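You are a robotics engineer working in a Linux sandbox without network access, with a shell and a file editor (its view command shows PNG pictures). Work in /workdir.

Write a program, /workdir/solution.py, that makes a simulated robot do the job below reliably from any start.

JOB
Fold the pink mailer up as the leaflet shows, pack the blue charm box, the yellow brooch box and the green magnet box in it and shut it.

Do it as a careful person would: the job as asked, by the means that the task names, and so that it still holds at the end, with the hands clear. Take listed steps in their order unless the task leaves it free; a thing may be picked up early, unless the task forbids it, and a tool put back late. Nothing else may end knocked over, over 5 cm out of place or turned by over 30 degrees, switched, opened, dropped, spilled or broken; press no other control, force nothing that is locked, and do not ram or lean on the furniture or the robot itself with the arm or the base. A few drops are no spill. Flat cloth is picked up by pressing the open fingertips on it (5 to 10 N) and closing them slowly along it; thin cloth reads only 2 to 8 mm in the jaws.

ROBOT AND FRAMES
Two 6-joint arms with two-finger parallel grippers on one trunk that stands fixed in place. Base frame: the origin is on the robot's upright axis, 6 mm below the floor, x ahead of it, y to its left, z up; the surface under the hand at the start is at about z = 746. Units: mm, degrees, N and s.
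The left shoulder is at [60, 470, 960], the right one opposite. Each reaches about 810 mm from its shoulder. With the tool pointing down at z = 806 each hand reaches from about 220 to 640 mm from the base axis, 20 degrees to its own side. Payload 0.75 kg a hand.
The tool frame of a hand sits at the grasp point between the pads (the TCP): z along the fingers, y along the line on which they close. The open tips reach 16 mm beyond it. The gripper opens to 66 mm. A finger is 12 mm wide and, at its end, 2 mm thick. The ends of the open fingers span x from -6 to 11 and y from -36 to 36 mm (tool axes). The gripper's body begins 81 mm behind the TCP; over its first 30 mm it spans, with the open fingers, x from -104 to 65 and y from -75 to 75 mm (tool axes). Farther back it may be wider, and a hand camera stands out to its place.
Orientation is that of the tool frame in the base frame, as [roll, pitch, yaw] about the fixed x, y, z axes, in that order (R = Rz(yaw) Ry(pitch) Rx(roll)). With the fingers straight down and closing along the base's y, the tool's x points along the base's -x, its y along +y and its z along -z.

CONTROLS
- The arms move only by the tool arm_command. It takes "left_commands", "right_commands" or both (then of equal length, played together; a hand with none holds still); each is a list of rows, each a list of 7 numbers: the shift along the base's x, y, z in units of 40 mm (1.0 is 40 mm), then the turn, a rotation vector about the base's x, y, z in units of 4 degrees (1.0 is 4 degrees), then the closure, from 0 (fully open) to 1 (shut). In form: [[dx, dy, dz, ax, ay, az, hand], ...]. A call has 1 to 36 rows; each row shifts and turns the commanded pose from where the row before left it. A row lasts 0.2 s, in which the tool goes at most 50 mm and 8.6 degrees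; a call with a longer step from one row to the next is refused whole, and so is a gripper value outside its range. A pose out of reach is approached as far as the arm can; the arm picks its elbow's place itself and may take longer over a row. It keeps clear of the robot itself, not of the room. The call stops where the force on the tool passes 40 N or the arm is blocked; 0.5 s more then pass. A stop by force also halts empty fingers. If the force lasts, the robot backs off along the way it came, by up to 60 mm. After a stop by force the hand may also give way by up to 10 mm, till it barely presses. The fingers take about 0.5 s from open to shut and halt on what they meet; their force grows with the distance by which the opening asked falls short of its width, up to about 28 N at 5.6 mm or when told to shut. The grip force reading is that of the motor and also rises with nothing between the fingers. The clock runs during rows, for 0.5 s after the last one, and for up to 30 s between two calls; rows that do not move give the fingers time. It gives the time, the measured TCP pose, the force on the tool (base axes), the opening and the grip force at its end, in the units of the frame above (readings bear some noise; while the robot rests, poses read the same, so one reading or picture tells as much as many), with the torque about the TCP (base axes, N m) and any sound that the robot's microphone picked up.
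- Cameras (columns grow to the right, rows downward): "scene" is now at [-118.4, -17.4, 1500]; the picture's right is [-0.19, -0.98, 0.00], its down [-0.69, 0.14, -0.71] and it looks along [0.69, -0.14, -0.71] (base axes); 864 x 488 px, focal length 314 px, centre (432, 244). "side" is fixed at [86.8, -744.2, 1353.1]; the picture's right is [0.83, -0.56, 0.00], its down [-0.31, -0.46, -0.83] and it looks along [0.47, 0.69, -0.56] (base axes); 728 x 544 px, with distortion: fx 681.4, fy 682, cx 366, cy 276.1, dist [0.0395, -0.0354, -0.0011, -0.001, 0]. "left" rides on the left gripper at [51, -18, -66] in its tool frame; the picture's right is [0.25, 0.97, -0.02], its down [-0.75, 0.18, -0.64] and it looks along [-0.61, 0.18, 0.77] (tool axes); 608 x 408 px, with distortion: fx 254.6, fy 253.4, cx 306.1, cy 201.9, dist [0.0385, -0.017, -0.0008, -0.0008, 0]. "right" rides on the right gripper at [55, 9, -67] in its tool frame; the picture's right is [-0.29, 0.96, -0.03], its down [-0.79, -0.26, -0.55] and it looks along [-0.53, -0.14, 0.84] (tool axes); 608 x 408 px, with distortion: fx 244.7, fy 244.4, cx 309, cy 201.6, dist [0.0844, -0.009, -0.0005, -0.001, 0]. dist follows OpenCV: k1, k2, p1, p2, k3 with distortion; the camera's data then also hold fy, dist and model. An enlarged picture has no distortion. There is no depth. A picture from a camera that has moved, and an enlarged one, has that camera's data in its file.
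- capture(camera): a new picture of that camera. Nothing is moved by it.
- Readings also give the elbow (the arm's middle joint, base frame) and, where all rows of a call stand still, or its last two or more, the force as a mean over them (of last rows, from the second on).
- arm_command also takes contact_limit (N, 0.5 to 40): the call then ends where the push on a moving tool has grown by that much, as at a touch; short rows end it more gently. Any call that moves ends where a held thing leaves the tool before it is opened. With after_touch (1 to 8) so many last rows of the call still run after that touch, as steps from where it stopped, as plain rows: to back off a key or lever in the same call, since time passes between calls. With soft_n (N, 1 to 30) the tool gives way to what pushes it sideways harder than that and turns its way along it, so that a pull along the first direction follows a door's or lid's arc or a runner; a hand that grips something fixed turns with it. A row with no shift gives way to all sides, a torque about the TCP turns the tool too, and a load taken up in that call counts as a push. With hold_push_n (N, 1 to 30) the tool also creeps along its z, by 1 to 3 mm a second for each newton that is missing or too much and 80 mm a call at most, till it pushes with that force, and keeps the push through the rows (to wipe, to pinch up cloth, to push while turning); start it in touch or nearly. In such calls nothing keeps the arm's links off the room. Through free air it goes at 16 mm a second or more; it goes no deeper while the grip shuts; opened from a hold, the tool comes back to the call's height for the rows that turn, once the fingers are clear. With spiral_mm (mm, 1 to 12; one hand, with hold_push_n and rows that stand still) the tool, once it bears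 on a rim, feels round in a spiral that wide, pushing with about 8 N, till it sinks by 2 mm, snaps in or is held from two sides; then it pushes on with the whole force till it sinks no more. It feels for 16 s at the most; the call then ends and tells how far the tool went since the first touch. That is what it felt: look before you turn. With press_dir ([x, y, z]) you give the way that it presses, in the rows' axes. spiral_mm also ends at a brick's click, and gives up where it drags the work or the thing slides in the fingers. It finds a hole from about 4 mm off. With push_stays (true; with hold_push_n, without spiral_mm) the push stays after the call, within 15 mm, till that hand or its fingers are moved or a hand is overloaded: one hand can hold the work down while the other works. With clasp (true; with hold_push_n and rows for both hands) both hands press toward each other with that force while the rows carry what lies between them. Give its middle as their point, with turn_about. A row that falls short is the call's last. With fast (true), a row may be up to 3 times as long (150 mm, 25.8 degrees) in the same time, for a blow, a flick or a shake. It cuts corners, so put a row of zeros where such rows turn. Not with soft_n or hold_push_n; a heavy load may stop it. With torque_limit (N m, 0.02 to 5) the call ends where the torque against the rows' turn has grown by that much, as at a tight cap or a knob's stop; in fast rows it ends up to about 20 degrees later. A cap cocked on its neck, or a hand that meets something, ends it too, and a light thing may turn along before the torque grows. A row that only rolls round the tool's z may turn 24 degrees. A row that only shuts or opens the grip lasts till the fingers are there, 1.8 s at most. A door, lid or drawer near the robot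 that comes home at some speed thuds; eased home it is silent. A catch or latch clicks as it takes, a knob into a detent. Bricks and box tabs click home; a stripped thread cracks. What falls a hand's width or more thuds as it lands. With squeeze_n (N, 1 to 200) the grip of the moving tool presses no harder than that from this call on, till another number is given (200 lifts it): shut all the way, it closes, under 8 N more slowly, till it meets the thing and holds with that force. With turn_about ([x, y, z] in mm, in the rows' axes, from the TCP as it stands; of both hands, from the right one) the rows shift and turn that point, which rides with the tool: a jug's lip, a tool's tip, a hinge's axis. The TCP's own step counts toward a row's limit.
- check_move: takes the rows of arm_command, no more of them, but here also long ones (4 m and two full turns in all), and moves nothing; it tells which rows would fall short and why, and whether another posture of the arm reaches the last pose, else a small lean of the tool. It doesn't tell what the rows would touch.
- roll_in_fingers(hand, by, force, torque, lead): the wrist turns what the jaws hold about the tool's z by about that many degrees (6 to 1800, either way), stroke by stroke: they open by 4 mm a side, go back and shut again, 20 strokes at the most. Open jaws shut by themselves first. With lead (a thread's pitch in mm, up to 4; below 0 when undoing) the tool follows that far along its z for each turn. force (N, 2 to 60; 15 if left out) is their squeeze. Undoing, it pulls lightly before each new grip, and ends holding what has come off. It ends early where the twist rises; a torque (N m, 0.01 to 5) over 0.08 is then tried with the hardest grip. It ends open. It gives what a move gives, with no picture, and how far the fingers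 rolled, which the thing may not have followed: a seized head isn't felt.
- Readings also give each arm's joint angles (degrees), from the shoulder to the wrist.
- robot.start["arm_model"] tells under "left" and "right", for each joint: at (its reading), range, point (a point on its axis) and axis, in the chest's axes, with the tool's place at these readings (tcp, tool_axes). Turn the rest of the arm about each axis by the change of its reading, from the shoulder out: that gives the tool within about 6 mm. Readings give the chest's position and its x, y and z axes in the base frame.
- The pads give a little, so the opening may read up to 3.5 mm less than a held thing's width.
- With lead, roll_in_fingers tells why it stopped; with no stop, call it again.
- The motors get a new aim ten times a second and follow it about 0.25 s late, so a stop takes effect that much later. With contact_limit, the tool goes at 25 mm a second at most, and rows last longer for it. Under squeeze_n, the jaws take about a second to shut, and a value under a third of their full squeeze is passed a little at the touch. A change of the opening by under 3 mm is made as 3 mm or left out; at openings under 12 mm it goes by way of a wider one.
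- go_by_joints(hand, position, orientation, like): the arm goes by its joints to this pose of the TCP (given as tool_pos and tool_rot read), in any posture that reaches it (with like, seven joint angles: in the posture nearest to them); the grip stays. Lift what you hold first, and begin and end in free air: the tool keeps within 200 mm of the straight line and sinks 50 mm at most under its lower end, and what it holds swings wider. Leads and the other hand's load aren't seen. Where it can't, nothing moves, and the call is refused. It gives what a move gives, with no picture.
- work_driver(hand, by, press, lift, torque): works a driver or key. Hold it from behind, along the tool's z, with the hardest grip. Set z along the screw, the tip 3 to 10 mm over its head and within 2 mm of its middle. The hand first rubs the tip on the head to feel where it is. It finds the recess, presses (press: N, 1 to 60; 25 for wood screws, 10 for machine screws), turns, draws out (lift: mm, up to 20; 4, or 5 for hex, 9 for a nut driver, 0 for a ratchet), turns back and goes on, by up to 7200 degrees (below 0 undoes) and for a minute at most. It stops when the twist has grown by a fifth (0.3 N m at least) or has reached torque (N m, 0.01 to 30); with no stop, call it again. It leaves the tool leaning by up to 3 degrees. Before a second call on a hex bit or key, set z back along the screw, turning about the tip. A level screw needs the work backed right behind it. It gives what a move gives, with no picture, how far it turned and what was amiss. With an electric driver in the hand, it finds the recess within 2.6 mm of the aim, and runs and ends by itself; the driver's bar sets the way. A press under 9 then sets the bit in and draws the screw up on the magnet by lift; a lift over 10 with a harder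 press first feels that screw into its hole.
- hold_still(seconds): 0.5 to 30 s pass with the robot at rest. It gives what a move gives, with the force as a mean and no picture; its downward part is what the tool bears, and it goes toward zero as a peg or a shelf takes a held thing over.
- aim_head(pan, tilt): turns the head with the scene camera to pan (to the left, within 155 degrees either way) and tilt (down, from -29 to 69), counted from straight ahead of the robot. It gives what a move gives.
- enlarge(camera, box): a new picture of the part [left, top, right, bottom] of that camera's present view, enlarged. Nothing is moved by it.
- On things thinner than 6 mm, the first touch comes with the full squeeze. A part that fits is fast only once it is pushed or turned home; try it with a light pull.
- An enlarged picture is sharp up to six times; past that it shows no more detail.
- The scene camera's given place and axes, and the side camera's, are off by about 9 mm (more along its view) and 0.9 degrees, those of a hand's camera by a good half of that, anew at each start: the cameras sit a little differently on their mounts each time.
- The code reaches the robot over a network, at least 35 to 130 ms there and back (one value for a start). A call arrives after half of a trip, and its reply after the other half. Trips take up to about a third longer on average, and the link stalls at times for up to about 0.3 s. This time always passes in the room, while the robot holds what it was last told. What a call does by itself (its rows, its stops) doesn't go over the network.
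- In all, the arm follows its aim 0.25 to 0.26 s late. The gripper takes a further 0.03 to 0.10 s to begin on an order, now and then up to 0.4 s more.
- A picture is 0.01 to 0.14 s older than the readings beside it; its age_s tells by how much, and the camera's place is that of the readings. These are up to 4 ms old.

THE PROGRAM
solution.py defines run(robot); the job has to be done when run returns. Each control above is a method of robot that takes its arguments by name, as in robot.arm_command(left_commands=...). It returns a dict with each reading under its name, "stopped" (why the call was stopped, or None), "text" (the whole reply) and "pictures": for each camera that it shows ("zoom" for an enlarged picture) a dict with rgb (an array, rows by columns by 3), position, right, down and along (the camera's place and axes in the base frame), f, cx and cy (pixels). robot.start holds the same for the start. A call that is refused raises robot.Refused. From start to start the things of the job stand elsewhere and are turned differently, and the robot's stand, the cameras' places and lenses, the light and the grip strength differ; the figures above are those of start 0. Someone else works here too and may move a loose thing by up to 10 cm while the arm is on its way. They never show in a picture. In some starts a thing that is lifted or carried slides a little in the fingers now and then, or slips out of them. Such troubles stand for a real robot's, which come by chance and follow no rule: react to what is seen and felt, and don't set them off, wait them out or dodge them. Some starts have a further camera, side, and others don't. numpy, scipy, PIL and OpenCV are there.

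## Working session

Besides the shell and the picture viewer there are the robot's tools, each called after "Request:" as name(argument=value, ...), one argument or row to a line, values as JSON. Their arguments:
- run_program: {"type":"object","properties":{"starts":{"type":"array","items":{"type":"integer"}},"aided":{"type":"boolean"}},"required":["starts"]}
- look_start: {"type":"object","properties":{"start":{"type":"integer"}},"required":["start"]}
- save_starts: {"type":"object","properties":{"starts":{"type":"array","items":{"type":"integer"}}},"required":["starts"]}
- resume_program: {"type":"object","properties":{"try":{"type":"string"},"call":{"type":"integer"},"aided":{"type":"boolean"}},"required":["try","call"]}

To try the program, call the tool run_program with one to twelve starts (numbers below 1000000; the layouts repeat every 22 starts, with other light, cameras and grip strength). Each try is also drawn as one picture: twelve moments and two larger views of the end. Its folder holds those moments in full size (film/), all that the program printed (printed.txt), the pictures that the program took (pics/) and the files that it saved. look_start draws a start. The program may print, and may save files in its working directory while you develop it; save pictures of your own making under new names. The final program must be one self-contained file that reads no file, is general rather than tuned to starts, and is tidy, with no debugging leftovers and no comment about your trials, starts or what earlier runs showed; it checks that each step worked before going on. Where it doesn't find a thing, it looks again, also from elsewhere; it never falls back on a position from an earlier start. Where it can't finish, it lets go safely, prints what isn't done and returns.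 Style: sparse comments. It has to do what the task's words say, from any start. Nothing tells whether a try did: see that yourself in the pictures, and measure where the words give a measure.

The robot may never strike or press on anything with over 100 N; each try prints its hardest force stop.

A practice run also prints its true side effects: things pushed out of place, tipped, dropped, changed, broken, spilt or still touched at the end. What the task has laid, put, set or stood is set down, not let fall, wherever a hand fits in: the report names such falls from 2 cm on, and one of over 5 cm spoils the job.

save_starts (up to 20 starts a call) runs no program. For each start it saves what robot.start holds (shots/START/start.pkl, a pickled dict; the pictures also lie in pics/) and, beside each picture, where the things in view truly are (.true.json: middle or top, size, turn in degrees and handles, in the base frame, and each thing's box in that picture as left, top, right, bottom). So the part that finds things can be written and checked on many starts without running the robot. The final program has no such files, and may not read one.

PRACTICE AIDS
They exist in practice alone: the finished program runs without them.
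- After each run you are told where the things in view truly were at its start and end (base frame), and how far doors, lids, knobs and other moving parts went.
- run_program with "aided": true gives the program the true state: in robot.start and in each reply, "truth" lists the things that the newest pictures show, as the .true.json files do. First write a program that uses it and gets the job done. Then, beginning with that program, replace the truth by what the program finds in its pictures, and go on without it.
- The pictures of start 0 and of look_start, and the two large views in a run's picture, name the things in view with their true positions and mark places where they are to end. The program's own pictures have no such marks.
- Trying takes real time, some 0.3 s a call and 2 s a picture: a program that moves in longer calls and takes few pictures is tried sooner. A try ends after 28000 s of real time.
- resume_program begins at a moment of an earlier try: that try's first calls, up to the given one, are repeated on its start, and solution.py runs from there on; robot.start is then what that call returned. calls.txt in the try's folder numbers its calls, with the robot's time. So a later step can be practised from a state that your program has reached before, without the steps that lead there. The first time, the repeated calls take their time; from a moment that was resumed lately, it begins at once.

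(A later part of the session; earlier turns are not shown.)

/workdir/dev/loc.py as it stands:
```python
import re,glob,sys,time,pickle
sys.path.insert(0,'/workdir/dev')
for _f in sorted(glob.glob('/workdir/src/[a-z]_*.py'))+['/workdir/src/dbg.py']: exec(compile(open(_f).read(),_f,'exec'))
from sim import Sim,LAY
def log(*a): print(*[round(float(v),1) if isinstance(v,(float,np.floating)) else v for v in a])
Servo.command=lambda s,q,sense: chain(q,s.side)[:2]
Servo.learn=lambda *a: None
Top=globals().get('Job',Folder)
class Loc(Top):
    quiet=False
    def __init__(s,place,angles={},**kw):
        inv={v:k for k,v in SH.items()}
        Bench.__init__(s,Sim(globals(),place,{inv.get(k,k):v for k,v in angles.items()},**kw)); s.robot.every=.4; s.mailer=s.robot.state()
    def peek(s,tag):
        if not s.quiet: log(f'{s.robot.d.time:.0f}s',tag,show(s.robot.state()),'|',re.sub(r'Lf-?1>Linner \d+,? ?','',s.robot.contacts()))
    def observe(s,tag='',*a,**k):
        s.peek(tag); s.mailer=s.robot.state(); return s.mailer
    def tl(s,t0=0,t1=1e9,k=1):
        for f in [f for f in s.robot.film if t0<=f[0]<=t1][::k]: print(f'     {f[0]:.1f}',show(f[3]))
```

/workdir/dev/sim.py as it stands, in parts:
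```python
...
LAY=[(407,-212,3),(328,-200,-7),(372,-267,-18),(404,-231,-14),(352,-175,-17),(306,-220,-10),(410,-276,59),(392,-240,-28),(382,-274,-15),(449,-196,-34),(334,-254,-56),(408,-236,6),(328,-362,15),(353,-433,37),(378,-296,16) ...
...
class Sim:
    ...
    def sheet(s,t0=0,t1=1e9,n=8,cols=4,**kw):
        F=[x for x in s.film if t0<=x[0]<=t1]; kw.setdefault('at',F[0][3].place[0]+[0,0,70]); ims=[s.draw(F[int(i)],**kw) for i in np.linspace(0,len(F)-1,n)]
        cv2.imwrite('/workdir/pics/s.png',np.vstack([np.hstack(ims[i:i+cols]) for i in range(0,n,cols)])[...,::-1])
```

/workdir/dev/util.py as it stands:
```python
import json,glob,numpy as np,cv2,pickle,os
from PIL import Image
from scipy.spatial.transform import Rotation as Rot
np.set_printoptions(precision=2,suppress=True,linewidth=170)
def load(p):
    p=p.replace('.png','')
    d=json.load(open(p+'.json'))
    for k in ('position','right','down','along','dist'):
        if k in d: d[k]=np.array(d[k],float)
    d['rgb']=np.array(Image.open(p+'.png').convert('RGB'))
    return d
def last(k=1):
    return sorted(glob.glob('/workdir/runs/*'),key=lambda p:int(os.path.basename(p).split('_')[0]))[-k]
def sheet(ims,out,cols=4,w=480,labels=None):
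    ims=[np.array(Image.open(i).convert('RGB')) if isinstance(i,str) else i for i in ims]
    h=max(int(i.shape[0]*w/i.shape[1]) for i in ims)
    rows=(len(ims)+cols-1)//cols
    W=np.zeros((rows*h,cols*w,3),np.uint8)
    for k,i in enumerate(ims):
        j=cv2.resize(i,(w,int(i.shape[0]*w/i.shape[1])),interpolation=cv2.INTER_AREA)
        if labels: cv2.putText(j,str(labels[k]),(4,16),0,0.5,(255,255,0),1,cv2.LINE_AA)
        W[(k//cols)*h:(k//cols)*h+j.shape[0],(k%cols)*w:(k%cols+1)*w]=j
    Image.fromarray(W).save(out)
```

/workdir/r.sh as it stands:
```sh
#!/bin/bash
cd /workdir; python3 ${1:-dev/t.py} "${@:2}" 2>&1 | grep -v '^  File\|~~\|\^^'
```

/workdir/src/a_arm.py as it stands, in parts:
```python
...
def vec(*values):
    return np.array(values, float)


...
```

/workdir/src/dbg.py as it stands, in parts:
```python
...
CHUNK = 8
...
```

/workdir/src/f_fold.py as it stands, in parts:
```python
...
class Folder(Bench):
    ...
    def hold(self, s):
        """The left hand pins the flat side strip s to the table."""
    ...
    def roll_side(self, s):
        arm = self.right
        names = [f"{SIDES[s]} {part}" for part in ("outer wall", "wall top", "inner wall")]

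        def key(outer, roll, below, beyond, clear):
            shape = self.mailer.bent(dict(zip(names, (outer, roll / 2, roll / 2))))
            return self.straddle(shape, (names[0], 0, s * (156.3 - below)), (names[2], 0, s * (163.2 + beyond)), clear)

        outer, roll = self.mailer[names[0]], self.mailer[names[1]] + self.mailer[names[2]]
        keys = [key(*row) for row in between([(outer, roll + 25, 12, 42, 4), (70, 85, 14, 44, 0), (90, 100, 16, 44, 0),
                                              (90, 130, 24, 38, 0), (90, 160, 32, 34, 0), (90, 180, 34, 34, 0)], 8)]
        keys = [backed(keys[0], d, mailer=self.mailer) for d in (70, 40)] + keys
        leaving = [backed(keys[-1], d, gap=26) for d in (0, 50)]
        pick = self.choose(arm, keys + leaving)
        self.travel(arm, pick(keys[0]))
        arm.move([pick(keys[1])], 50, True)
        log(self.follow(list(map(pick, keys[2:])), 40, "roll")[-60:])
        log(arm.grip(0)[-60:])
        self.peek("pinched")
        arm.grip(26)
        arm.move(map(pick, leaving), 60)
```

```bash
cd /workdir; python3 - <<'EOF'
s=open('src/f_fold.py').read()
s=s.replace("""        outer, roll = self.mailer[names[0]], self.mailer[names[1]] + self.mailer[names[2]]
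""","").replace("[(outer, roll + 25, 12, 42, 4), (70, 85, 14, 44, 0), (90, 100, 16, 44, 0),","[(62, 72, 12, 42, 1), (90, 100, 16, 44, 0),")
open('src/f_fold.py','w').write(s)
EOF
cat > dev/t.py <<'EOF'
exec(open('/workdir/dev/loc.py').read())
for w in (86,74):
    j=Loc(LAY[0],dict(F=w,B=w+4,lid=-32,Rw=15,Rfe=82,Rbe=82,Ro=44,Rt=19,Ri=17),mu=1.3); j.hold(1); j.observe('held')
    t=j.robot.d.time; CHUNK=3
    j.roll_side(-1); j.observe('rolled')
    if w==86: j.robot.sheet(t+4,n=12,az=190,el=12,span=330,at=vec(407,-310,70))
EOF
./r.sh
```

```text
   plan l 42@93 42@93 42@93 42@93
10s held (407,-212) y3 F=86 B=88 lid=-34 Rfe=82 Rbe=82 Ro=43 Rt=19 Ri=17 Rw=15 | 
   plan r 64@-98 53@-100 19@-120 12@-141 10@-162 10@-164 10@-177 10@-177
18s roll (415,-209) y5 F=86 B=88 lid=-34 Lt=-2 Li=2 Rfe=85 Rbe=86 Ro=71 Rt=21 Ri=23 Rw=15 | Rf-1>Rinner 11, Rf1>Rinner 14, Rf-1>Rwall top 18
21s roll (416,-208) y5 F=86 B=88 lid=-34 Lt=-2 Li=2 Rfe=89 Rbe=89 Ro=87 Rt=4 Ri=41 Rw=15 | Rf-1>Rwall top 28, Rf1>Rinner 24, Rf-1>Router 23
23s roll (415,-208) y5 F=86 B=88 lid=-34 Lt=-2 Li=2 Rfe=87 Rbe=88 Ro=80 Rt=10 Ri=25 Rw=15 | Rf-1>Router 17, Rf-1>Rwall top 11, Rf1>Rinner 9
25s roll (415,-208) y5 F=86 B=88 lid=-34 Lt=-2 Rfe=88 Rbe=88 Ro=81 Rt=9 Ri=28 Rw=15 | Rf-1>Router 4, Rf-1>Rwall top 4, Rrail>Rinner 7, Rf1>Rinner 2
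26s roll (415,-207) y5 F=86 B=88 lid=-34 Rfe=87 Rbe=88 Ro=80 Rt=5 Ri=28 Rw=15 | Rf-1>Router 11, Rf-1>Rwall top 16, Rrail>Rinner 39, Rf1>Rinner 34, Rf-1>Rinner 1
27s roll (417,-207) y5 F=85 B=88 lid=-34 Rfe=88 Rbe=88 Ro=82 Rt=4 Ri=22 Rw=15 | Rf-1>Router 8, Rf-1>Rwall top 13, Rrail>Rinner 40, Rf1>Rinner 34, Rf-1>Rinner 3, Rf1>Rfront ear 1


28s pinched (417,-207) y5 F=84 B=88 lid=-34 Rfe=89 Rbe=90 Ro=90 Rt=-16 Ri=27 Rw=15 | Rf1>Rfront ear 21, Rf-1>Router 23, Rf-1>Rwall top 11, Rrail>Rinner 46, Rf1>Rinner 37, Rf-1>Rinner 3
31s rolled (412,-207,z18) y4 F=85 B=88 lid=-34 Lo=7 Li=2 Rfe=84 Rbe=85 Ro=66 Ri=25 Rw=15 | Rf1>Rfront ear 22, Rf-1>Router 24, Rf-1>Rwall top 6, Rrail>Rinner 23, Rf1>Rinner 9, Rf-1>Rinner 1
   plan l 42@93 42@93 42@93 42@93
10s held (407,-212) y3 F=74 B=75 lid=-34 Lt=-2 Rfe=82 Rbe=82 Ro=43 Rt=19 Ri=17 Rw=15 | 
   plan r 64@-81 52@-81 17@-69 9@-53 6@-26 6@-23 5@3 5@3
17s roll (409,-211) y3 F=74 B=75 lid=-34 Lt=-2 Li=2 Rfe=82 Rbe=82 Ro=73 Rt=14 Ri=23 Rw=15 | Rf-1>Rinner 5, Rf-1>Rwall top 13, Rf1>Rinner 20, Rf-1>Router 10
20s roll (408,-210) y3 F=74 B=75 lid=-34 Lt=-2 Li=2 Rfe=86 Rbe=87 Ro=83 Rt=19 Ri=17 Rw=15 | Rf-1>Router 17, Rf-1>Rwall top 5, Rf1>Rinner 10
22s roll (408,-210) y3 F=74 B=75 lid=-34 Lt=-2 Li=2 Rfe=85 Rbe=86 Ro=80 Rt=19 Ri=17 Rw=15 | Rf-1>Router 7, Rf1>Rinner 3
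23s roll (408,-210) y3 F=74 B=75 lid=-34 Lt=-2 Li=2 Rfe=86 Rbe=86 Ro=82 Rt=18 Ri=18 Rw=15 | Rf-1>Router 4, Rf-1>Rwall top 1, Rf1>Rinner 1, Rrail>Rinner 5
24s roll (410,-210) y4 F=74 B=75 lid=-34 Lt=-2 Rfe=86 Rbe=87 Ro=83 Rt=6 Ri=22 Rw=15 | Rf-1>Router 14, Rf-1>Rwall top 10, Rrail>Rinner 33, Rf1>Rinner 35, Rcam>Rinner 4
26s roll (410,-210) y4 F=74 B=75 lid=-34 Lt=-2 Rfe=86 Rbe=87 Ro=83 Rt=5 Ri=19 Rw=15 | Rf-1>Router 9, Rf-1>Rwall top 6, Rrail>Rinner 21, Rcam>Rinner 7, Rf1>Rinner 25, Rf-1>Rinner 1


26s pinched (410,-209) y4 F=74 B=75 lid=-34 Rfe=88 Rbe=88 Ro=86 Ri=13 Rw=15 | Rf-1>Router 29, Rf-1>Rwall top 10, Rrail>Rinner 15, Rcam>Rinner 10, Rf1>Rinner 23, Rf-1>Rinner 5, Rf1>Router 25
29s rolled (410,-208,z20) y4 F=74 B=75 lid=-34 Lo=7 Lt=2 Li=2 Rfe=82 Rbe=82 Ro=64 Rt=11 Ri=17 Rw=15 | Rf1>Router 15, Rf-1>Router 18, Rf-1>Rwall top 4, Rrail>Rinner 8, Rcam>Rinner 8, Rf1>Rinner 2, Rf-1>Rinner 1
```

```bash
cd /workdir && ls -la . src exp dev && cat b.sh l.sh s.sh r.sh && cat src/a_arm.py
```

```text
.:
total 112
drwxr-xr-x 10 agent agent  4096 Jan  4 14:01 .
drwxr-xr-x 22 root  root   4096 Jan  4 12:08 ..
drwxr-xr-x  2 agent agent  4096 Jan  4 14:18 __pycache__
-rwxr-xr-x  1 agent agent   109 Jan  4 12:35 b.sh
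drwxr-xr-x  2 agent agent  4096 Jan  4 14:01 dev
drwxr-xr-x  2 agent agent  4096 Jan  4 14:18 exp
-rwxr-xr-x  1 agent agent   128 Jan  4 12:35 l.sh
drwxr-xr-x  2 agent agent  4096 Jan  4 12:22 pics
-rwxr-xr-x  1 agent agent    91 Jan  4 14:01 r.sh
drwxr-xr-x 34 agent agent  4096 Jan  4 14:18 runs
-rwxr-xr-x  1 agent agent   383 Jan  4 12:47 s.sh
drwxr-xr-x 24 agent agent  4096 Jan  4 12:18 shots
-rw-r--r--  1 agent agent 54351 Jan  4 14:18 solution.py
drwxr-xr-x  2 agent agent  4096 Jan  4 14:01 src
drwxr-xr-x  3 agent agent  4096 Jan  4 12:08 start0

dev:
total 308
drwxr-xr-x  2 agent agent   4096 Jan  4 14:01 .
drwxr-xr-x 10 agent agent   4096 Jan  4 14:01 ..
-rw-r--r--  1 agent agent    883 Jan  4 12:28 a1.py
-rw-r--r--  1 agent agent   1086 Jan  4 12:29 a2.py
-rw-r--r--  1 agent agent   3719 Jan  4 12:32 a3.py
-rw-r--r--  1 agent agent   2134 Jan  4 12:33 a4.py
-rw-r--r--  1 agent agent   3181 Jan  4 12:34 a5.py
-rw-r--r--  1 agent agent   1120 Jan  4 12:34 a6.py
-rw-r--r--  1 agent agent    372 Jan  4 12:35 a7.py
-rw-r--r--  1 agent agent    521 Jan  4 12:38 a8.py
-rw-r--r--  1 agent agent   1179 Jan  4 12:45 a9.py
-rw-r--r--  1 agent agent   7806 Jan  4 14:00 f_fold_old.py
-rw-r--r--  1 agent agent    901 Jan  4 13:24 g.py
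-rw-r--r--  1 agent agent   1060 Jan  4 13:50 loc.py
-rw-r--r--  1 agent agent    737 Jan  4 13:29 plan22.py
-rw-r--r--  1 agent agent 222635 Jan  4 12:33 pnp.pkl
-rw-r--r--  1 agent agent   9532 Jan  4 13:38 sim.py
-rw-r--r--  1 agent agent    327 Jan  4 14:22 t.py
-rw-r--r--  1 agent agent    817 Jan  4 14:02 t2.py
-rw-r--r--  1 agent agent   1118 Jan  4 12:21 util.py

exp:
total 56
drwxr-xr-x  2 agent agent 4096 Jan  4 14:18 .
drwxr-xr-x 10 agent agent 4096 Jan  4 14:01 ..
-rw-r--r--  1 agent agent 2156 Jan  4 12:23 cal.py
-rw-r--r--  1 agent agent  354 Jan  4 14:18 e.py
-rw-r--r--  1 agent agent  676 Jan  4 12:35 e1.py
-rw-r--r--  1 agent agent  851 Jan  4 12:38 e2.py
-rw-r--r--  1 agent agent 3725 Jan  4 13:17 e3.py
-rw-r--r--  1 agent agent  963 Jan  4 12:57 e4.py
-rw-r--r--  1 agent agent 1238 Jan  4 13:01 e5.py
-rw-r--r--  1 agent agent 1820 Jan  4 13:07 e6.py
-rw-r--r--  1 agent agent  824 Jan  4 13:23 e7.py
-rw-r--r--  1 agent agent 2431 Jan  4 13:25 e8.py
-rw-r--r--  1 agent agent 2132 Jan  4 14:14 h.py
-rw-r--r--  1 agent agent 1604 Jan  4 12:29 t2.py

src:
total 76
drwxr-xr-x  2 agent agent  4096 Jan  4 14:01 .
drwxr-xr-x 10 agent agent  4096 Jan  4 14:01 ..
-rw-r--r--  1 agent agent 12128 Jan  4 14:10 a_arm.py
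-rw-r--r--  1 agent agent 14488 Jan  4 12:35 b_vis.py
-rw-r--r--  1 agent agent  4057 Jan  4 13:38 c_box.py
-rw-r--r--  1 agent agent  7121 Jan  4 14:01 d_plan.py
-rw-r--r--  1 agent agent  4329 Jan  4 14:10 dbg.py
-rw-r--r--  1 agent agent  9620 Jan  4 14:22 f_fold.py
-rw-r--r--  1 agent agent  1897 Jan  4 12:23 kin0.py
-rw-r--r--  1 agent agent  1168 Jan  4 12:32 vis0.py
#!/bin/bash
cd /workdir; cat src/[a-z]_*.py src/dbg.py "$@" > solution.py; python3 -m py_compile solution.py
#!/bin/bash
cd /workdir/runs; n=$(ls | cut -d_ -f1 | sort -n | tail -1); for d in ${n}_*; do echo "== $d"; cat $d/log.txt; done
#!/bin/bash
# contact sheet of the snaps of the last run: s.sh cols width from to [run]
cd /workdir/dev; python3 -c "
from util import *
d='/workdir/runs/$5' if '$5' else last()
f=sorted(glob.glob(d+'/s*.jpg'))[${3:-0}:${4:-99}]
sheet([(255*(np.array(Image.open(i))/255.)**.8).astype('u1') for i in f],'/workdir/pics/s.png',${1:-4},${2:-360},[os.path.basename(i)[1:-4] for i in f])"
#!/bin/bash
cd /workdir; python3 ${1:-dev/t.py} "${@:2}" 2>&1 | grep -v '^  File\|~~\|\^^'
"""Folds a roll-end mailer, packs three small boxes in it and shuts it.

Lengths are in mm and angles in degrees. The world frame is the base frame with z = 0 on the table.
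"""
from collections import namedtuple

import cv2
import numpy as np
from scipy.optimize import least_squares
from scipy.sparse.csgraph import dijkstra
from scipy.spatial import cKDTree
from scipy.spatial.distance import cdist
from scipy.spatial.transform import Rotation

TABLE = np.array([0.0, 0.0, 742.0])  # first guess only; the cameras measure the true height
X, Y, Z = np.eye(3)


class Trouble(Exception):
    """A step did not work."""


class OutOfReach(Trouble):
    """A path leaves the arm's range."""


def vec(*values):
    return np.array(values, float)


def unit(v):
    return v / (np.linalg.norm(v, axis=-1, keepdims=True) + 1e-12)


def cs(angle):
    return np.cos(np.radians(angle)), np.sin(np.radians(angle))


def bearing(y, x):
    return np.degrees(np.arctan2(y, x))


def wrap(angle, period=360):
    return (angle + period / 2) % period - period / 2


def about(axis, angle):
    """The rotation about a unit axis, for one angle or an array of them."""
    c, s = cs(np.asarray(angle, float)[..., None, None])
    K = np.array([[0, -axis[2], axis[1]], [axis[2], 0, -axis[0]], [-axis[1], axis[0], 0]])
    return np.eye(3) + s * K + (1 - c) * (K @ K)


def ry(angle):
    return about(Y, angle)


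def rz(angle):
    return about(Z, angle)


def turn(rotvec):
    return cv2.Rodrigues(np.radians(np.asarray(rotvec, float)))[0]


def rotvec(R):
    return Rotation.from_matrix(R).as_rotvec(degrees=True)


def apply(frame, points):
    return np.asarray(points, float) @ frame[1].T + frame[0]


def compose(a, b):
    return apply(a, b[0]), a[1] @ b[1]


def invert(frame):
    return -frame[0] @ frame[1], frame[1].T


# ---------------------------------------------------------------- arms

UPPER_ARM, CRANK, FOREARM, HAND = 305.94, 11.31, 300.0, 199.7
TIP = vec(2.85, 0, 16)  # midway between the fingers' ends, from the TCP
OPEN = 66.0
DOWN = ry(180)
STIFFNESS = vec(130, 190, 260, 45, 55, 30)  # N m / rad
JOINT_LOW = vec(-170, -100, 35, -171, -102, -171)
JOINT_HIGH = vec(170, 67, 160, 171, 123, 171)
Way = namedtuple("Way", "p R gap push", defaults=(None, np.zeros(3)))


def chain(q, side):
    """The TCP's pose, and each joint's axis and place."""
    q = np.moveaxis(q, -1, 0)
    waist = rz(side * q[0])
    shoulder = vec(60, -470 * side, 960) + 0 * waist[..., 0]
    elbow = shoulder + (waist @ ry(q[1] + CRANK))[..., 2] * UPPER_ARM
    fore = waist @ ry(q[1] + q[2]) @ rz(side * q[3])
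    wrist = elbow + fore[..., 2] * FOREARM
    R = fore @ ry(q[4]) @ rz(side * q[5])
    axes = [side * waist[..., 2], waist[..., 1], waist[..., 1], side * fore[..., 2], fore[..., 1], side * R[..., 2]]
    places = [shoulder, shoulder, elbow, wrist, wrist, wrist]
    return wrist + R[..., 2] * HAND, R, np.stack(axes, -2), np.stack(places, -2)


def solve_joints(p, R, side, near=None):
    x, y, z = np.moveaxis(p - R[..., 2] * HAND - vec(60, -470 * side, 960), -1, 0)
    d = np.sqrt(x * x + y * y + z * z)
    heading, slope = bearing(y, x), bearing(np.hypot(x, y), z)
    a, b = (np.degrees(np.arccos(np.clip((m * m + d * d - n * n) / (2 * m * d), -1, 1)))
            for m, n in ((UPPER_ARM, FOREARM), (FOREARM, UPPER_ARM)))
    W = np.moveaxis(ry(-slope - b) @ rz(-heading) @ R, (-2, -1), (0, 1))
    q = np.stack([side * heading, slope - a - CRANK, a + b + CRANK, side * bearing(W[1, 2], W[0, 2]),
                  bearing(np.hypot(W[0, 2], W[1, 2]), W[2, 2]), side * bearing(W[2, 1], -W[2, 0])], -1)
    if near is None:
        return q
    options = [near + wrap(o - near) for o in (q, q * [1, 1, 1, 1, -1, 1] + [0, 0, 0, 180, 0, 180])]
    return min(options, key=lambda o: np.abs(o - near).sum())


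def joint_margin(q):
    return np.minimum(q - JOINT_LOW, JOINT_HIGH - q).min(-1)


class Servo:
    """Learns how far the soft joints trail their command, and leads them by that much."""

    def __init__(self, side):
        self.side = side
        # the command's offset (6), the joints' dead bands (6), their sag (5), the band's growth with load
        self.state = np.r_[np.zeros(6), 0.16, 0.65, 0.45, 0.12, 0.2, 0.2, -0.2, -0.12, 0, 0, 0, 0.06]
        self.cov = np.diag(np.r_[4, 4, 6, 1, 1, 1, 0.07, 0.25, 0.15, 0.1, 0.1, 0.1,
                                 0.08, 0.08, 0.5, 0.5, 1, 0.02] ** 2)

    def terms(self, q, sense):
        """Maps the state to the lead of the TCP's position and orientation."""
        p, R, axes, places = chain(q, self.side)
        J = np.r_[np.radians(np.cross(axes, p - places)).T, axes.T]
        load = np.zeros(6)
        for mass, centre, n in ((0.8, 0.35 * places[1] + 0.65 * places[2], 2), (0.7, places[2:4].mean(0), 3),
                                (0.75, places[3] + R @ [-20, 0, 100], 6)):
            load[:n] -= 0.00981 * mass * np.cross(axes, centre - places)[:n, 2]
        offset = np.eye(6)
        offset[3:, 3:] = R
        return np.c_[offset, J * sense, (J * load)[:, 1:], J[:, 1] * sense[1] * abs(load[1])]

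    def command(self, q, sense):
        p, R = chain(q, self.side)[:2]
        lead = self.terms(q, sense) @ self.state
        return p + lead[:3], turn(lead[3:]) @ R

    def give(self, q, push):
        """How far the joints yield when the fingers' ends push with this force."""
        p, R, axes, places = chain(q, self.side)
        return np.degrees(np.cross(axes, p + R @ TIP - places) @ push / 1000 / STIFFNESS)

    def drift(self, mm):
        self.cov[:6, :6] += np.diag([mm ** 2] * 3 + [(mm / 7) ** 2] * 3)

    def learn(self, q, sense, reached):
        p, R = chain(q, self.side)[:2]
        H = self.terms(q, sense)
        gain = self.cov @ H.T @ np.linalg.inv(H @ self.cov @ H.T + np.diag([0.7, 0.7, 1.0] + [0.06] * 3))
        self.state += gain @ np.r_[p - reached[0], rotvec(R @ reached[1].T)]
        self.cov -= gain @ H @ self.cov


class Arm:
    """One arm. Its poses are those of the point between the fingers' ends, in the world frame."""

    def __init__(self, robot, name):
        self.robot, self.name = robot, name
        self.side = 1 if name == "right" else -1
        self.base = (-TABLE, np.eye(3))
        self.zeros = np.zeros(6)
        self.mount = None
        self.servo = Servo(self.side)
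        self.note(robot.start)
        self.goal, self.sense = self.joints.copy(), np.zeros(6)
        self.sent = self.servo.command(self.goal, self.sense)
        self.gap, self.squeeze, self.push = OPEN, 200, np.zeros(3)

    def note(self, reply):
        self.reply = reply
        self.reading = (vec(*reply[self.name + "_tool_pos"]),
                        Rotation.from_euler("xyz", reply[self.name + "_tool_rot"], degrees=True).as_matrix())
        self.joints = solve_joints(*self.reading, self.side, np.delete(reply[self.name + "_joint angles"], 2))
        self.width = reply[self.name + "_grip_width"]

    def forward(self, q):
        p, R = chain(q + self.zeros, self.side)[:2]
        return compose(self.base, (p + R @ TIP, R))

    def inverse(self, p, R, near=None):
        p, R = compose(invert(self.base), (p - R @ TIP, R))
        return solve_joints(p, R, self.side, near) - self.zeros

    @property
    def pose(self):
        return self.forward(self.joints)

    @property
    def aim(self):
        return self.forward(self.goal)

    @property
    def shoulder(self):
        return apply(self.base, vec(60, -470 * self.side, 960))

    def trace(self, path, q):
        """Joint angles, opening and push in small steps along a list of Way."""
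        extra = np.r_[self.gap, self.push]
        steps = [np.r_[q, extra]]
        p0, R0 = self.forward(q)
        for p, R, gap, push in path:
            swing, new = rotvec(R @ R0.T), np.r_[extra[0] if gap is None else gap, push]
            n = int(max(np.linalg.norm(p - p0) / 8, np.linalg.norm(swing) / 3)) + 1
            for t in np.arange(1, n + 1) / n:
                q = self.inverse(p0 + (p - p0) * t, turn(swing * t) @ R0, q)
                steps.append(np.r_[q, extra + (new - extra) * t])
            p0, R0, extra = p, R, new
        return np.array(steps)

    def move(self, path, speed=60, free=False):
        """Follows a path; free says that it ends in the air."""
        steps = self.trace(path, self.goal)
        if joint_margin(steps[1:, :6]).min() < -1.5:
            raise OutOfReach(f"the {self.name} arm cannot follow its path")
        return self.play(steps, speed, free)

    def play(self, steps, speed, free):
        points = np.array([self.forward(s[:6])[0] for s in steps])
        change = np.abs(np.diff(steps, axis=0))
        spans = np.max([np.linalg.norm(np.diff(points, axis=0), axis=1) / speed,
                        change[:, :6].max(axis=1) / min(34.0, 10 + speed / 3),
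                        change[:, 6] / 60, change[:, 7:].max(axis=1) / 15], axis=0) + 1e-6
        clock = np.r_[0, np.cumsum(spans)]
        n = int(clock[-1] / 0.2) + 3
        pace = np.minimum(1, np.minimum(np.arange(1, n + 1) / 2, (np.arange(n, 0, -1) - 0.6) / 3))
        rows, last = [], self.goal + self.servo.give(self.goal, self.push)
        for t in np.cumsum(pace) / pace.sum() * clock[-1]:
            step = vec(*(np.interp(t, clock, column) for column in steps.T))
            self.goal, self.push = step[:6], step[7:]
            gap = 0 if step[6] < 4 else OPEN if step[6] > OPEN - 3.2 else step[6]
            if abs(gap - self.gap) > 3.1:
                self.gap = gap
            q = self.goal + self.servo.give(self.goal, self.push)
            self.sense, last = np.clip(self.sense + (q - last) / 0.06, -1, 1), q
            rows += self.rows_to(*self.servo.command(q, self.sense))
        heard = ""
        for part in np.array_split(rows + [[0.0] * 6 + rows[-1][6:]], len(rows) // 36 + 1):
            heard += self.send(part.tolist())
        if free:
            self.servo.learn(self.goal, self.sense, self.reading)
        return heard

    def rows_to(self, p, R):
        shift, swing = p - self.sent[0], rotvec(R @ self.sent[1].T)
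        n = int(max(np.linalg.norm(shift) / 48, np.linalg.norm(swing) / 8.4)) + 1
        self.sent = (p, R)
        return [[*shift / 40 / n, *swing / 4 / n, np.clip(1 - self.gap / OPEN, 0, 1)]] * n

    def send(self, rows):
        self.note(self.robot.arm_command(**{self.name + "_commands": rows}, squeeze_n=self.squeeze))
        self.servo.drift(0.5)
        if self.reply["stopped"] or "out of reach" in self.reply["text"]:
            self.goal, self.sense, self.push = self.joints.copy(), np.zeros(6), np.zeros(3)
            self.sent = self.servo.command(self.goal, self.sense)
            self.servo.drift(8)
            raise Trouble(f"the {self.name} arm was stopped: {self.reply['stopped'] or 'out of reach'}")
        return self.reply["text"]

    def grip(self, gap):
        self.gap = gap
        return self.send([[0.0] * 6 + [float(np.clip(1 - gap / OPEN, 0, 1))]] * 2)

    def shift(self, by, speed=60, free=True):
        p, R = self.aim
        return self.move([Way(p + by, R)], speed, free)

    def swing(self, p, R, gap=None, q=None):
        """Goes through free air by the joints, raised where that way would sag."""
        q = self.inverse(p, R) if q is None else q
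        if joint_margin(q) < -1.5:
            raise OutOfReach(f"the {self.name} arm cannot reach its aim")
        start = self.aim[0]
        steps = np.linspace(np.r_[self.goal, self.gap, self.push], np.r_[q, self.gap if gap is None else gap, 0, 0, 0], 30)
        for step, on_line in zip(steps[1:], np.linspace(start, p, 30)[1:]):
            for _ in range(4):
                tcp, _, axes, places = chain(step[:6], self.side)
                J = np.radians(np.cross(axes[:3], tcp - places[:3])).T
                step[:3] += np.linalg.solve(J.T @ J + 0.3 * np.eye(3), J.T @ (on_line - self.forward(step[:6])[0]))
                step[:3] = np.clip(step[:3], JOINT_LOW[:3] - 1.5, JOINT_HIGH[:3] + 1.5)
        self.play(steps, 180, True)

    def park(self):
        self.swing(vec(330, -500 * self.side, 300), DOWN, OPEN)
```

```bash
cd /workdir && cat src/c_box.py src/d_plan.py
```

```text
# ---------------------------------------------------------------- the mailer

SIDES = {1: "left", -1: "right"}


class Panel:
    """One panel of the blank. Its crease runs through origin, across the direction out."""

    def __init__(self, parent, origin, out, outline):
        self.parent, self.origin, self.out = parent, vec(*origin, 0), out
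        self.axis = np.cross(out, Z)
        hull = cv2.convexHull(np.float32(outline))[:, 0].astype(float)
        self.outline = np.c_[hull, np.zeros(len(hull))]
        self.length = ((self.outline - self.origin) @ out).max()
        grid = np.mgrid[tuple(slice(a + 2, b, 5) for a, b in zip(hull.min(0), hull.max(0)))].reshape(2, -1).T
        inner = [(u, v, 0) for u, v in grid if cv2.pointPolygonTest(np.float32(hull), (u, v), False) > 0]
        rim = [np.linspace(a, b, int(np.linalg.norm(b - a) / 4) + 2)
               for a, b in zip(self.outline, np.roll(self.outline, 1, axis=0))]
        self.cloud = np.concatenate([inner] + rim)


def make_panels():
    """The flat blank: x runs from the middle of its bottom towards the lid, y to the left."""
    def across(*half):
        return [(u, s * v) for u, v in half for s in SIDES]

    panels = {"bottom": Panel(None, (0, 0), X, across((-56.5, 93.3), (56.5, 93.3))),
              "front wall": Panel("bottom", (-56.5, 0), -X, across((-56.5, 90.5), (-119.5, 90.5))),
              "back wall": Panel("bottom", (56.5, 0), X, across((56.5, 90.5), (119.5, 90.5))),
              "lid": Panel("back wall", (119.5, 0), X, across((119.5, 83), (229.3, 83))),
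              "tuck flap": Panel("lid", (229.3, 0), X, across((229.3, 77.5), (269, 77.5), (281, 72.5), (286, 60)))}
    ear = [(60, 89.8), (117.4, 89.8), (115.5, 118), (101.6, 142.6), (64, 142.6)]
    wing = [(123.5, 82), (128, 101.8), (140.6, 116.4), (155.2, 127.8), (168.8, 136.2), (203.8, 136.2), (222.6, 82)]
    for s, side in SIDES.items():
        for name, parent, outline in (
                ("front ear", "front wall", [(-u, v) for u, v in ear]),
                ("back ear", "back wall", ear),
                ("outer wall", "bottom", [(-58, 93.3), (58, 93.3), (58, 156.3), (-58, 156.3)]),
                ("wall top", side + " outer wall", [(-58, 156.3), (58, 156.3), (54, 163.2), (-54, 163.2)]),
                ("inner wall", side + " wall top", [(-53.9, 163.2), (53.9, 163.2), (50.9, 224.3), (-50.9, 224.3)]),
                ("lid wing", "lid", wing)):
            panels[f"{side} {name}"] = Panel(parent, (0, s * outline[0][1]), s * Y, [(u, s * v) for u, v in outline])
    return panels


PANELS = make_panels()


class Mailer:
    """The mailer's place on the table and the angles of its creases."""

    def __init__(self, place, angles=None):
        self.place = place
        self.angles = {name: 0.0 for name in list(PANELS)[1:]} | (angles or {})
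        self.frames = {"bottom": compose(place, (Z * BOARD / 2, np.eye(3)))}

    def __getitem__(self, name):
        return self.angles[name]

    def bent(self, angles):
        return Mailer(self.place, self.angles | angles)

    def moved(self, place):
        return Mailer(place, self.angles)

    def frame(self, name):
        """Takes points of a panel from the flat blank to the world."""
        if name not in self.frames:
            panel = PANELS[name]
            R = about(panel.axis, self[name])
            self.frames[name] = compose(self.frame(panel.parent), (panel.origin - R @ panel.origin, R))
        return self.frames[name]

    def at(self, name, *point):
        return apply(self.frame(name), point)

    def normal(self, name):
        """The way that a panel's inner face looks."""
        return self.frame(name)[1][:, 2]

    def cloud(self, names=PANELS):
        return np.concatenate([apply(self.frame(name), PANELS[name].cloud) for name in names])

    def corners(self):
        return np.concatenate([apply(self.frame(name), panel.outline) for name, panel in PANELS.items()])

    @property
    def heading(self):
        return bearing(self.place[1][1, 0], self.place[1][0, 0])


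# ---------------------------------------------------------------- planning

DECK_FRONT, DECK_TOP = 176, 105
TOO_DEAR = 600
# One moment of a motion: the poses to choose from, and the mailer's shape then.
Key = namedtuple("Key", "p R gap mailer push cost", defaults=(np.zeros(3), 0.0))
ATTITUDES = np.concatenate([
    rz(heading) @ ry(tilt) @ rz(np.arange(0, 360, 30 if tilt else 10)) @ DOWN for tilt in range(0, 101, 7)
    for heading in np.linspace(0, 360, 1 + int(36 * cs(tilt)[1]), endpoint=False)])


def way_of(key, i):
    return Way(np.broadcast_to(key.p, key.R.shape[:2])[i], key.R[i], key.gap, key.push)


def fan(axis, step=6):
    """All hand orientations that close along this axis."""
    z = unit(np.cross(axis, vec(0.3, 0.5, 0.8)))
    z = unit(axis * axis[2] - Z + 1e-6 * z)
    R = about(axis, np.arange(0, 360, step)) @ np.column_stack([np.cross(axis, z), axis, z])
    return np.concatenate([R, R @ rz(180)])


def hand_balls(gap, side):
    """The hand as balls: centre, radius and the clearance wished for."""
    balls = []
    for back in (7, 13, 20, 28, 37, 47, 59, 73):
        r, y = 0.75 + 0.167 * back, gap / 2 + 1.25 + 0.27 * min(back, 66)
        for x in np.linspace(r - 5.2 - 0.367 * min(back, 68), 5.2 + 0.23 * back - r, 3):
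            balls += [(x, s * y, -back, r, back / 7 - 3) for s in (1, -1)]
    balls += [(-3.5, y, -102, 18, 10) for y in range(-60, 61, 20)]
    balls += [(-16, 0, -124, 28, 12), (-60, 0, -133, 26, 12), (-96, 0, -133, 27, 12), (50, 14 * side, -96, 15, 10),
              (0, 0, -170, 36, 15), (0, 0, -212, 38, 15)]
    return np.array(balls)


def arm_balls(arm, q, gap):
    balls = hand_balls(gap, arm.side)
    p, R, _, places = chain(q + arm.zeros, arm.side)
    hand = p[..., None, :] + (balls[:, :3] + TIP) @ np.swapaxes(R, -1, -2)
    t = vec(0.17, 0.34, 0.5)[:, None]
    forearm = places[..., 3:4, :] * (1 - t) + places[..., 2:3, :] * t
    return (apply(arm.base, np.concatenate([hand, forearm], -2)),
            np.r_[balls[:, 3], 32, 32, 32], np.r_[balls[:, 4], 15, 15, 15])


def awkwardness(q):
    return 0.1 * np.clip(12 - joint_margin(q), 0, None) ** 2 + 0.05 * np.clip(25 - q[..., 4], 0, None) ** 2


class Bench:
    """Both arms and what they have to keep clear of."""

    def __init__(self, robot):
        self.robot = robot
        self.left, self.right = Arm(robot, "left"), Arm(robot, "right")
        self.clutter = np.zeros((0, 3))
        self.mailer = None

    def surroundings(self, arm, mailer):
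        other = self.left if arm is self.right else self.right
        centres, radii, _ = arm_balls(other, other.goal, other.gap)
        rays = unit(np.random.default_rng(0).normal(size=(40, 3)))
        skin = (centres[:, None] + (radii[:, None, None] + 6) * rays).reshape(-1, 3)
        return cKDTree(np.concatenate([skin, self.clutter] + ([mailer.cloud()] if mailer else [])))

    def crowding(self, arm, q, gap, tree, least=-9):
        """By how much each ball comes too near to anything."""
        centres, radii, wished = arm_balls(arm, q, gap)
        x, y, z = np.moveaxis(centres, -1, 0)
        room = np.min([tree.query(centres, eps=0.05, distance_upper_bound=55)[0] - BOARD / 2, z + 2,
                       np.maximum(x - DECK_FRONT - arm.base[0][0], z - DECK_TOP),
                       np.maximum(np.hypot(x - arm.shoulder[0], y - arm.shoulder[1]) - 90, z - 250)], axis=0)
        return np.clip(np.maximum(wished, least) + radii - room, 0, None)

    def rate(self, arm, key):
        q = arm.inverse(key.p, key.R)
        cost = np.where(joint_margin(q) > 0, awkwardness(q) + key.cost, np.inf)
        usable = np.flatnonzero(cost < TOO_DEAR)
        short = self.crowding(arm, q[usable], key.gap, self.surroundings(arm, key.mailer)) ** 2
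        cost[usable] += short.max(-1, initial=0) + 0.1 * short.sum(-1)
        return q, cost

    def choose(self, arm, keys):
        """Makes one choice of pose that suits all the keys. Gives a function from a key to its Way."""
        q, costs = map(np.array, zip(*(self.rate(arm, key) for key in keys)))
        motion = (np.diff(q, axis=0) ** 2).sum((0, 2)) / 200 + ((q[0] - arm.goal) ** 2).sum(1) / 5000
        best = (costs.sum(0) + motion).argmin()
        log_plan(self, arm, keys, [best] * len(keys), costs[:, best])
        if costs[:, best].max() > TOO_DEAR:
            raise OutOfReach(f"the {arm.name} hand has no clear way")
        return lambda key: way_of(key, best)

    def plan(self, arm, keys):
        """The best pose for each key, with little motion of the joints between them."""
        rated = [self.rate(arm, key) for key in keys]
        shortlists = [np.argsort(cost)[:700] for _, cost in rated]
        total, links, last = np.zeros(1), [], arm.goal[None]
        for (q, cost), shortlist in zip(rated, shortlists):
            totals = cdist(q[shortlist], last, "sqeuclidean") / (200 if links else 5000) + total
            links.append(totals.argmin(1))
            total, last = totals.min(1) + cost[shortlist], q[shortlist]
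        picks = [total.argmin()]
        for link in links[:0:-1]:
            picks.insert(0, link[picks[0]])
        picks = [shortlist[i] for shortlist, i in zip(shortlists, picks)]
        costs = [cost[i] for (_, cost), i in zip(rated, picks)]
        log_plan(self, arm, keys, picks, costs)
        if max(costs) > TOO_DEAR:
            raise OutOfReach(f"the {arm.name} hand has no clear way")
        return list(map(way_of, keys, picks))

    def travel(self, arm, way):
        """Goes by the joints through free air, round whatever is in the way."""
        start, goal = arm.goal, arm.inverse(way.p, way.R)
        gap = arm.gap if way.gap is None else way.gap
        tree, rng = self.surroundings(arm, self.mailer), np.random.default_rng(0)

        def line(a, b):
            return np.linspace(a, b, int((np.abs(b - a) / [1.2, 1.2, 1.2, 3, 3, 5]).max()) + 2)

        def price(a, b):
            q = line(a, b)
            short = self.crowding(arm, q, max(gap, arm.gap), tree, 14).max(-1)
            return len(q) + (short ** 2).sum() + awkwardness(q).sum() / 10

        nodes = [start, goal]
        if price(start, goal) > len(line(start, goal)) + 40:
            for t in np.resize([0, 1, 0.5, 0, 1, 0.25, 0.75], 120):
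                p, R = arm.forward(start + (goal - start) * t)
                q = arm.inverse(p + rng.uniform([-70, -70, 20], [30, 70, 170]) - R[:, 2] * rng.uniform(0, 50), R)
                if len(nodes) < 22 and joint_margin(q) > 2 and price(q, q) < 5:
                    nodes.append(q)
        prices = [[price(a, b) + 5 if j < i else 0 for j, b in enumerate(nodes)] for i, a in enumerate(nodes)]
        before = dijkstra(np.array(prices), directed=False, indices=1, return_predecessors=True)[1]
        steps, i = [], 0
        while i != 1:
            steps.append(line(nodes[i], nodes[before[i]]))
            i = before[i]
        steps = np.concatenate(steps)
        log_travel(self, arm, steps, gap, tree)
        extra = np.linspace(np.r_[arm.gap, arm.push], vec(gap, 0, 0, 0), len(steps))
        arm.play(np.c_[steps, extra], 180, True)
```

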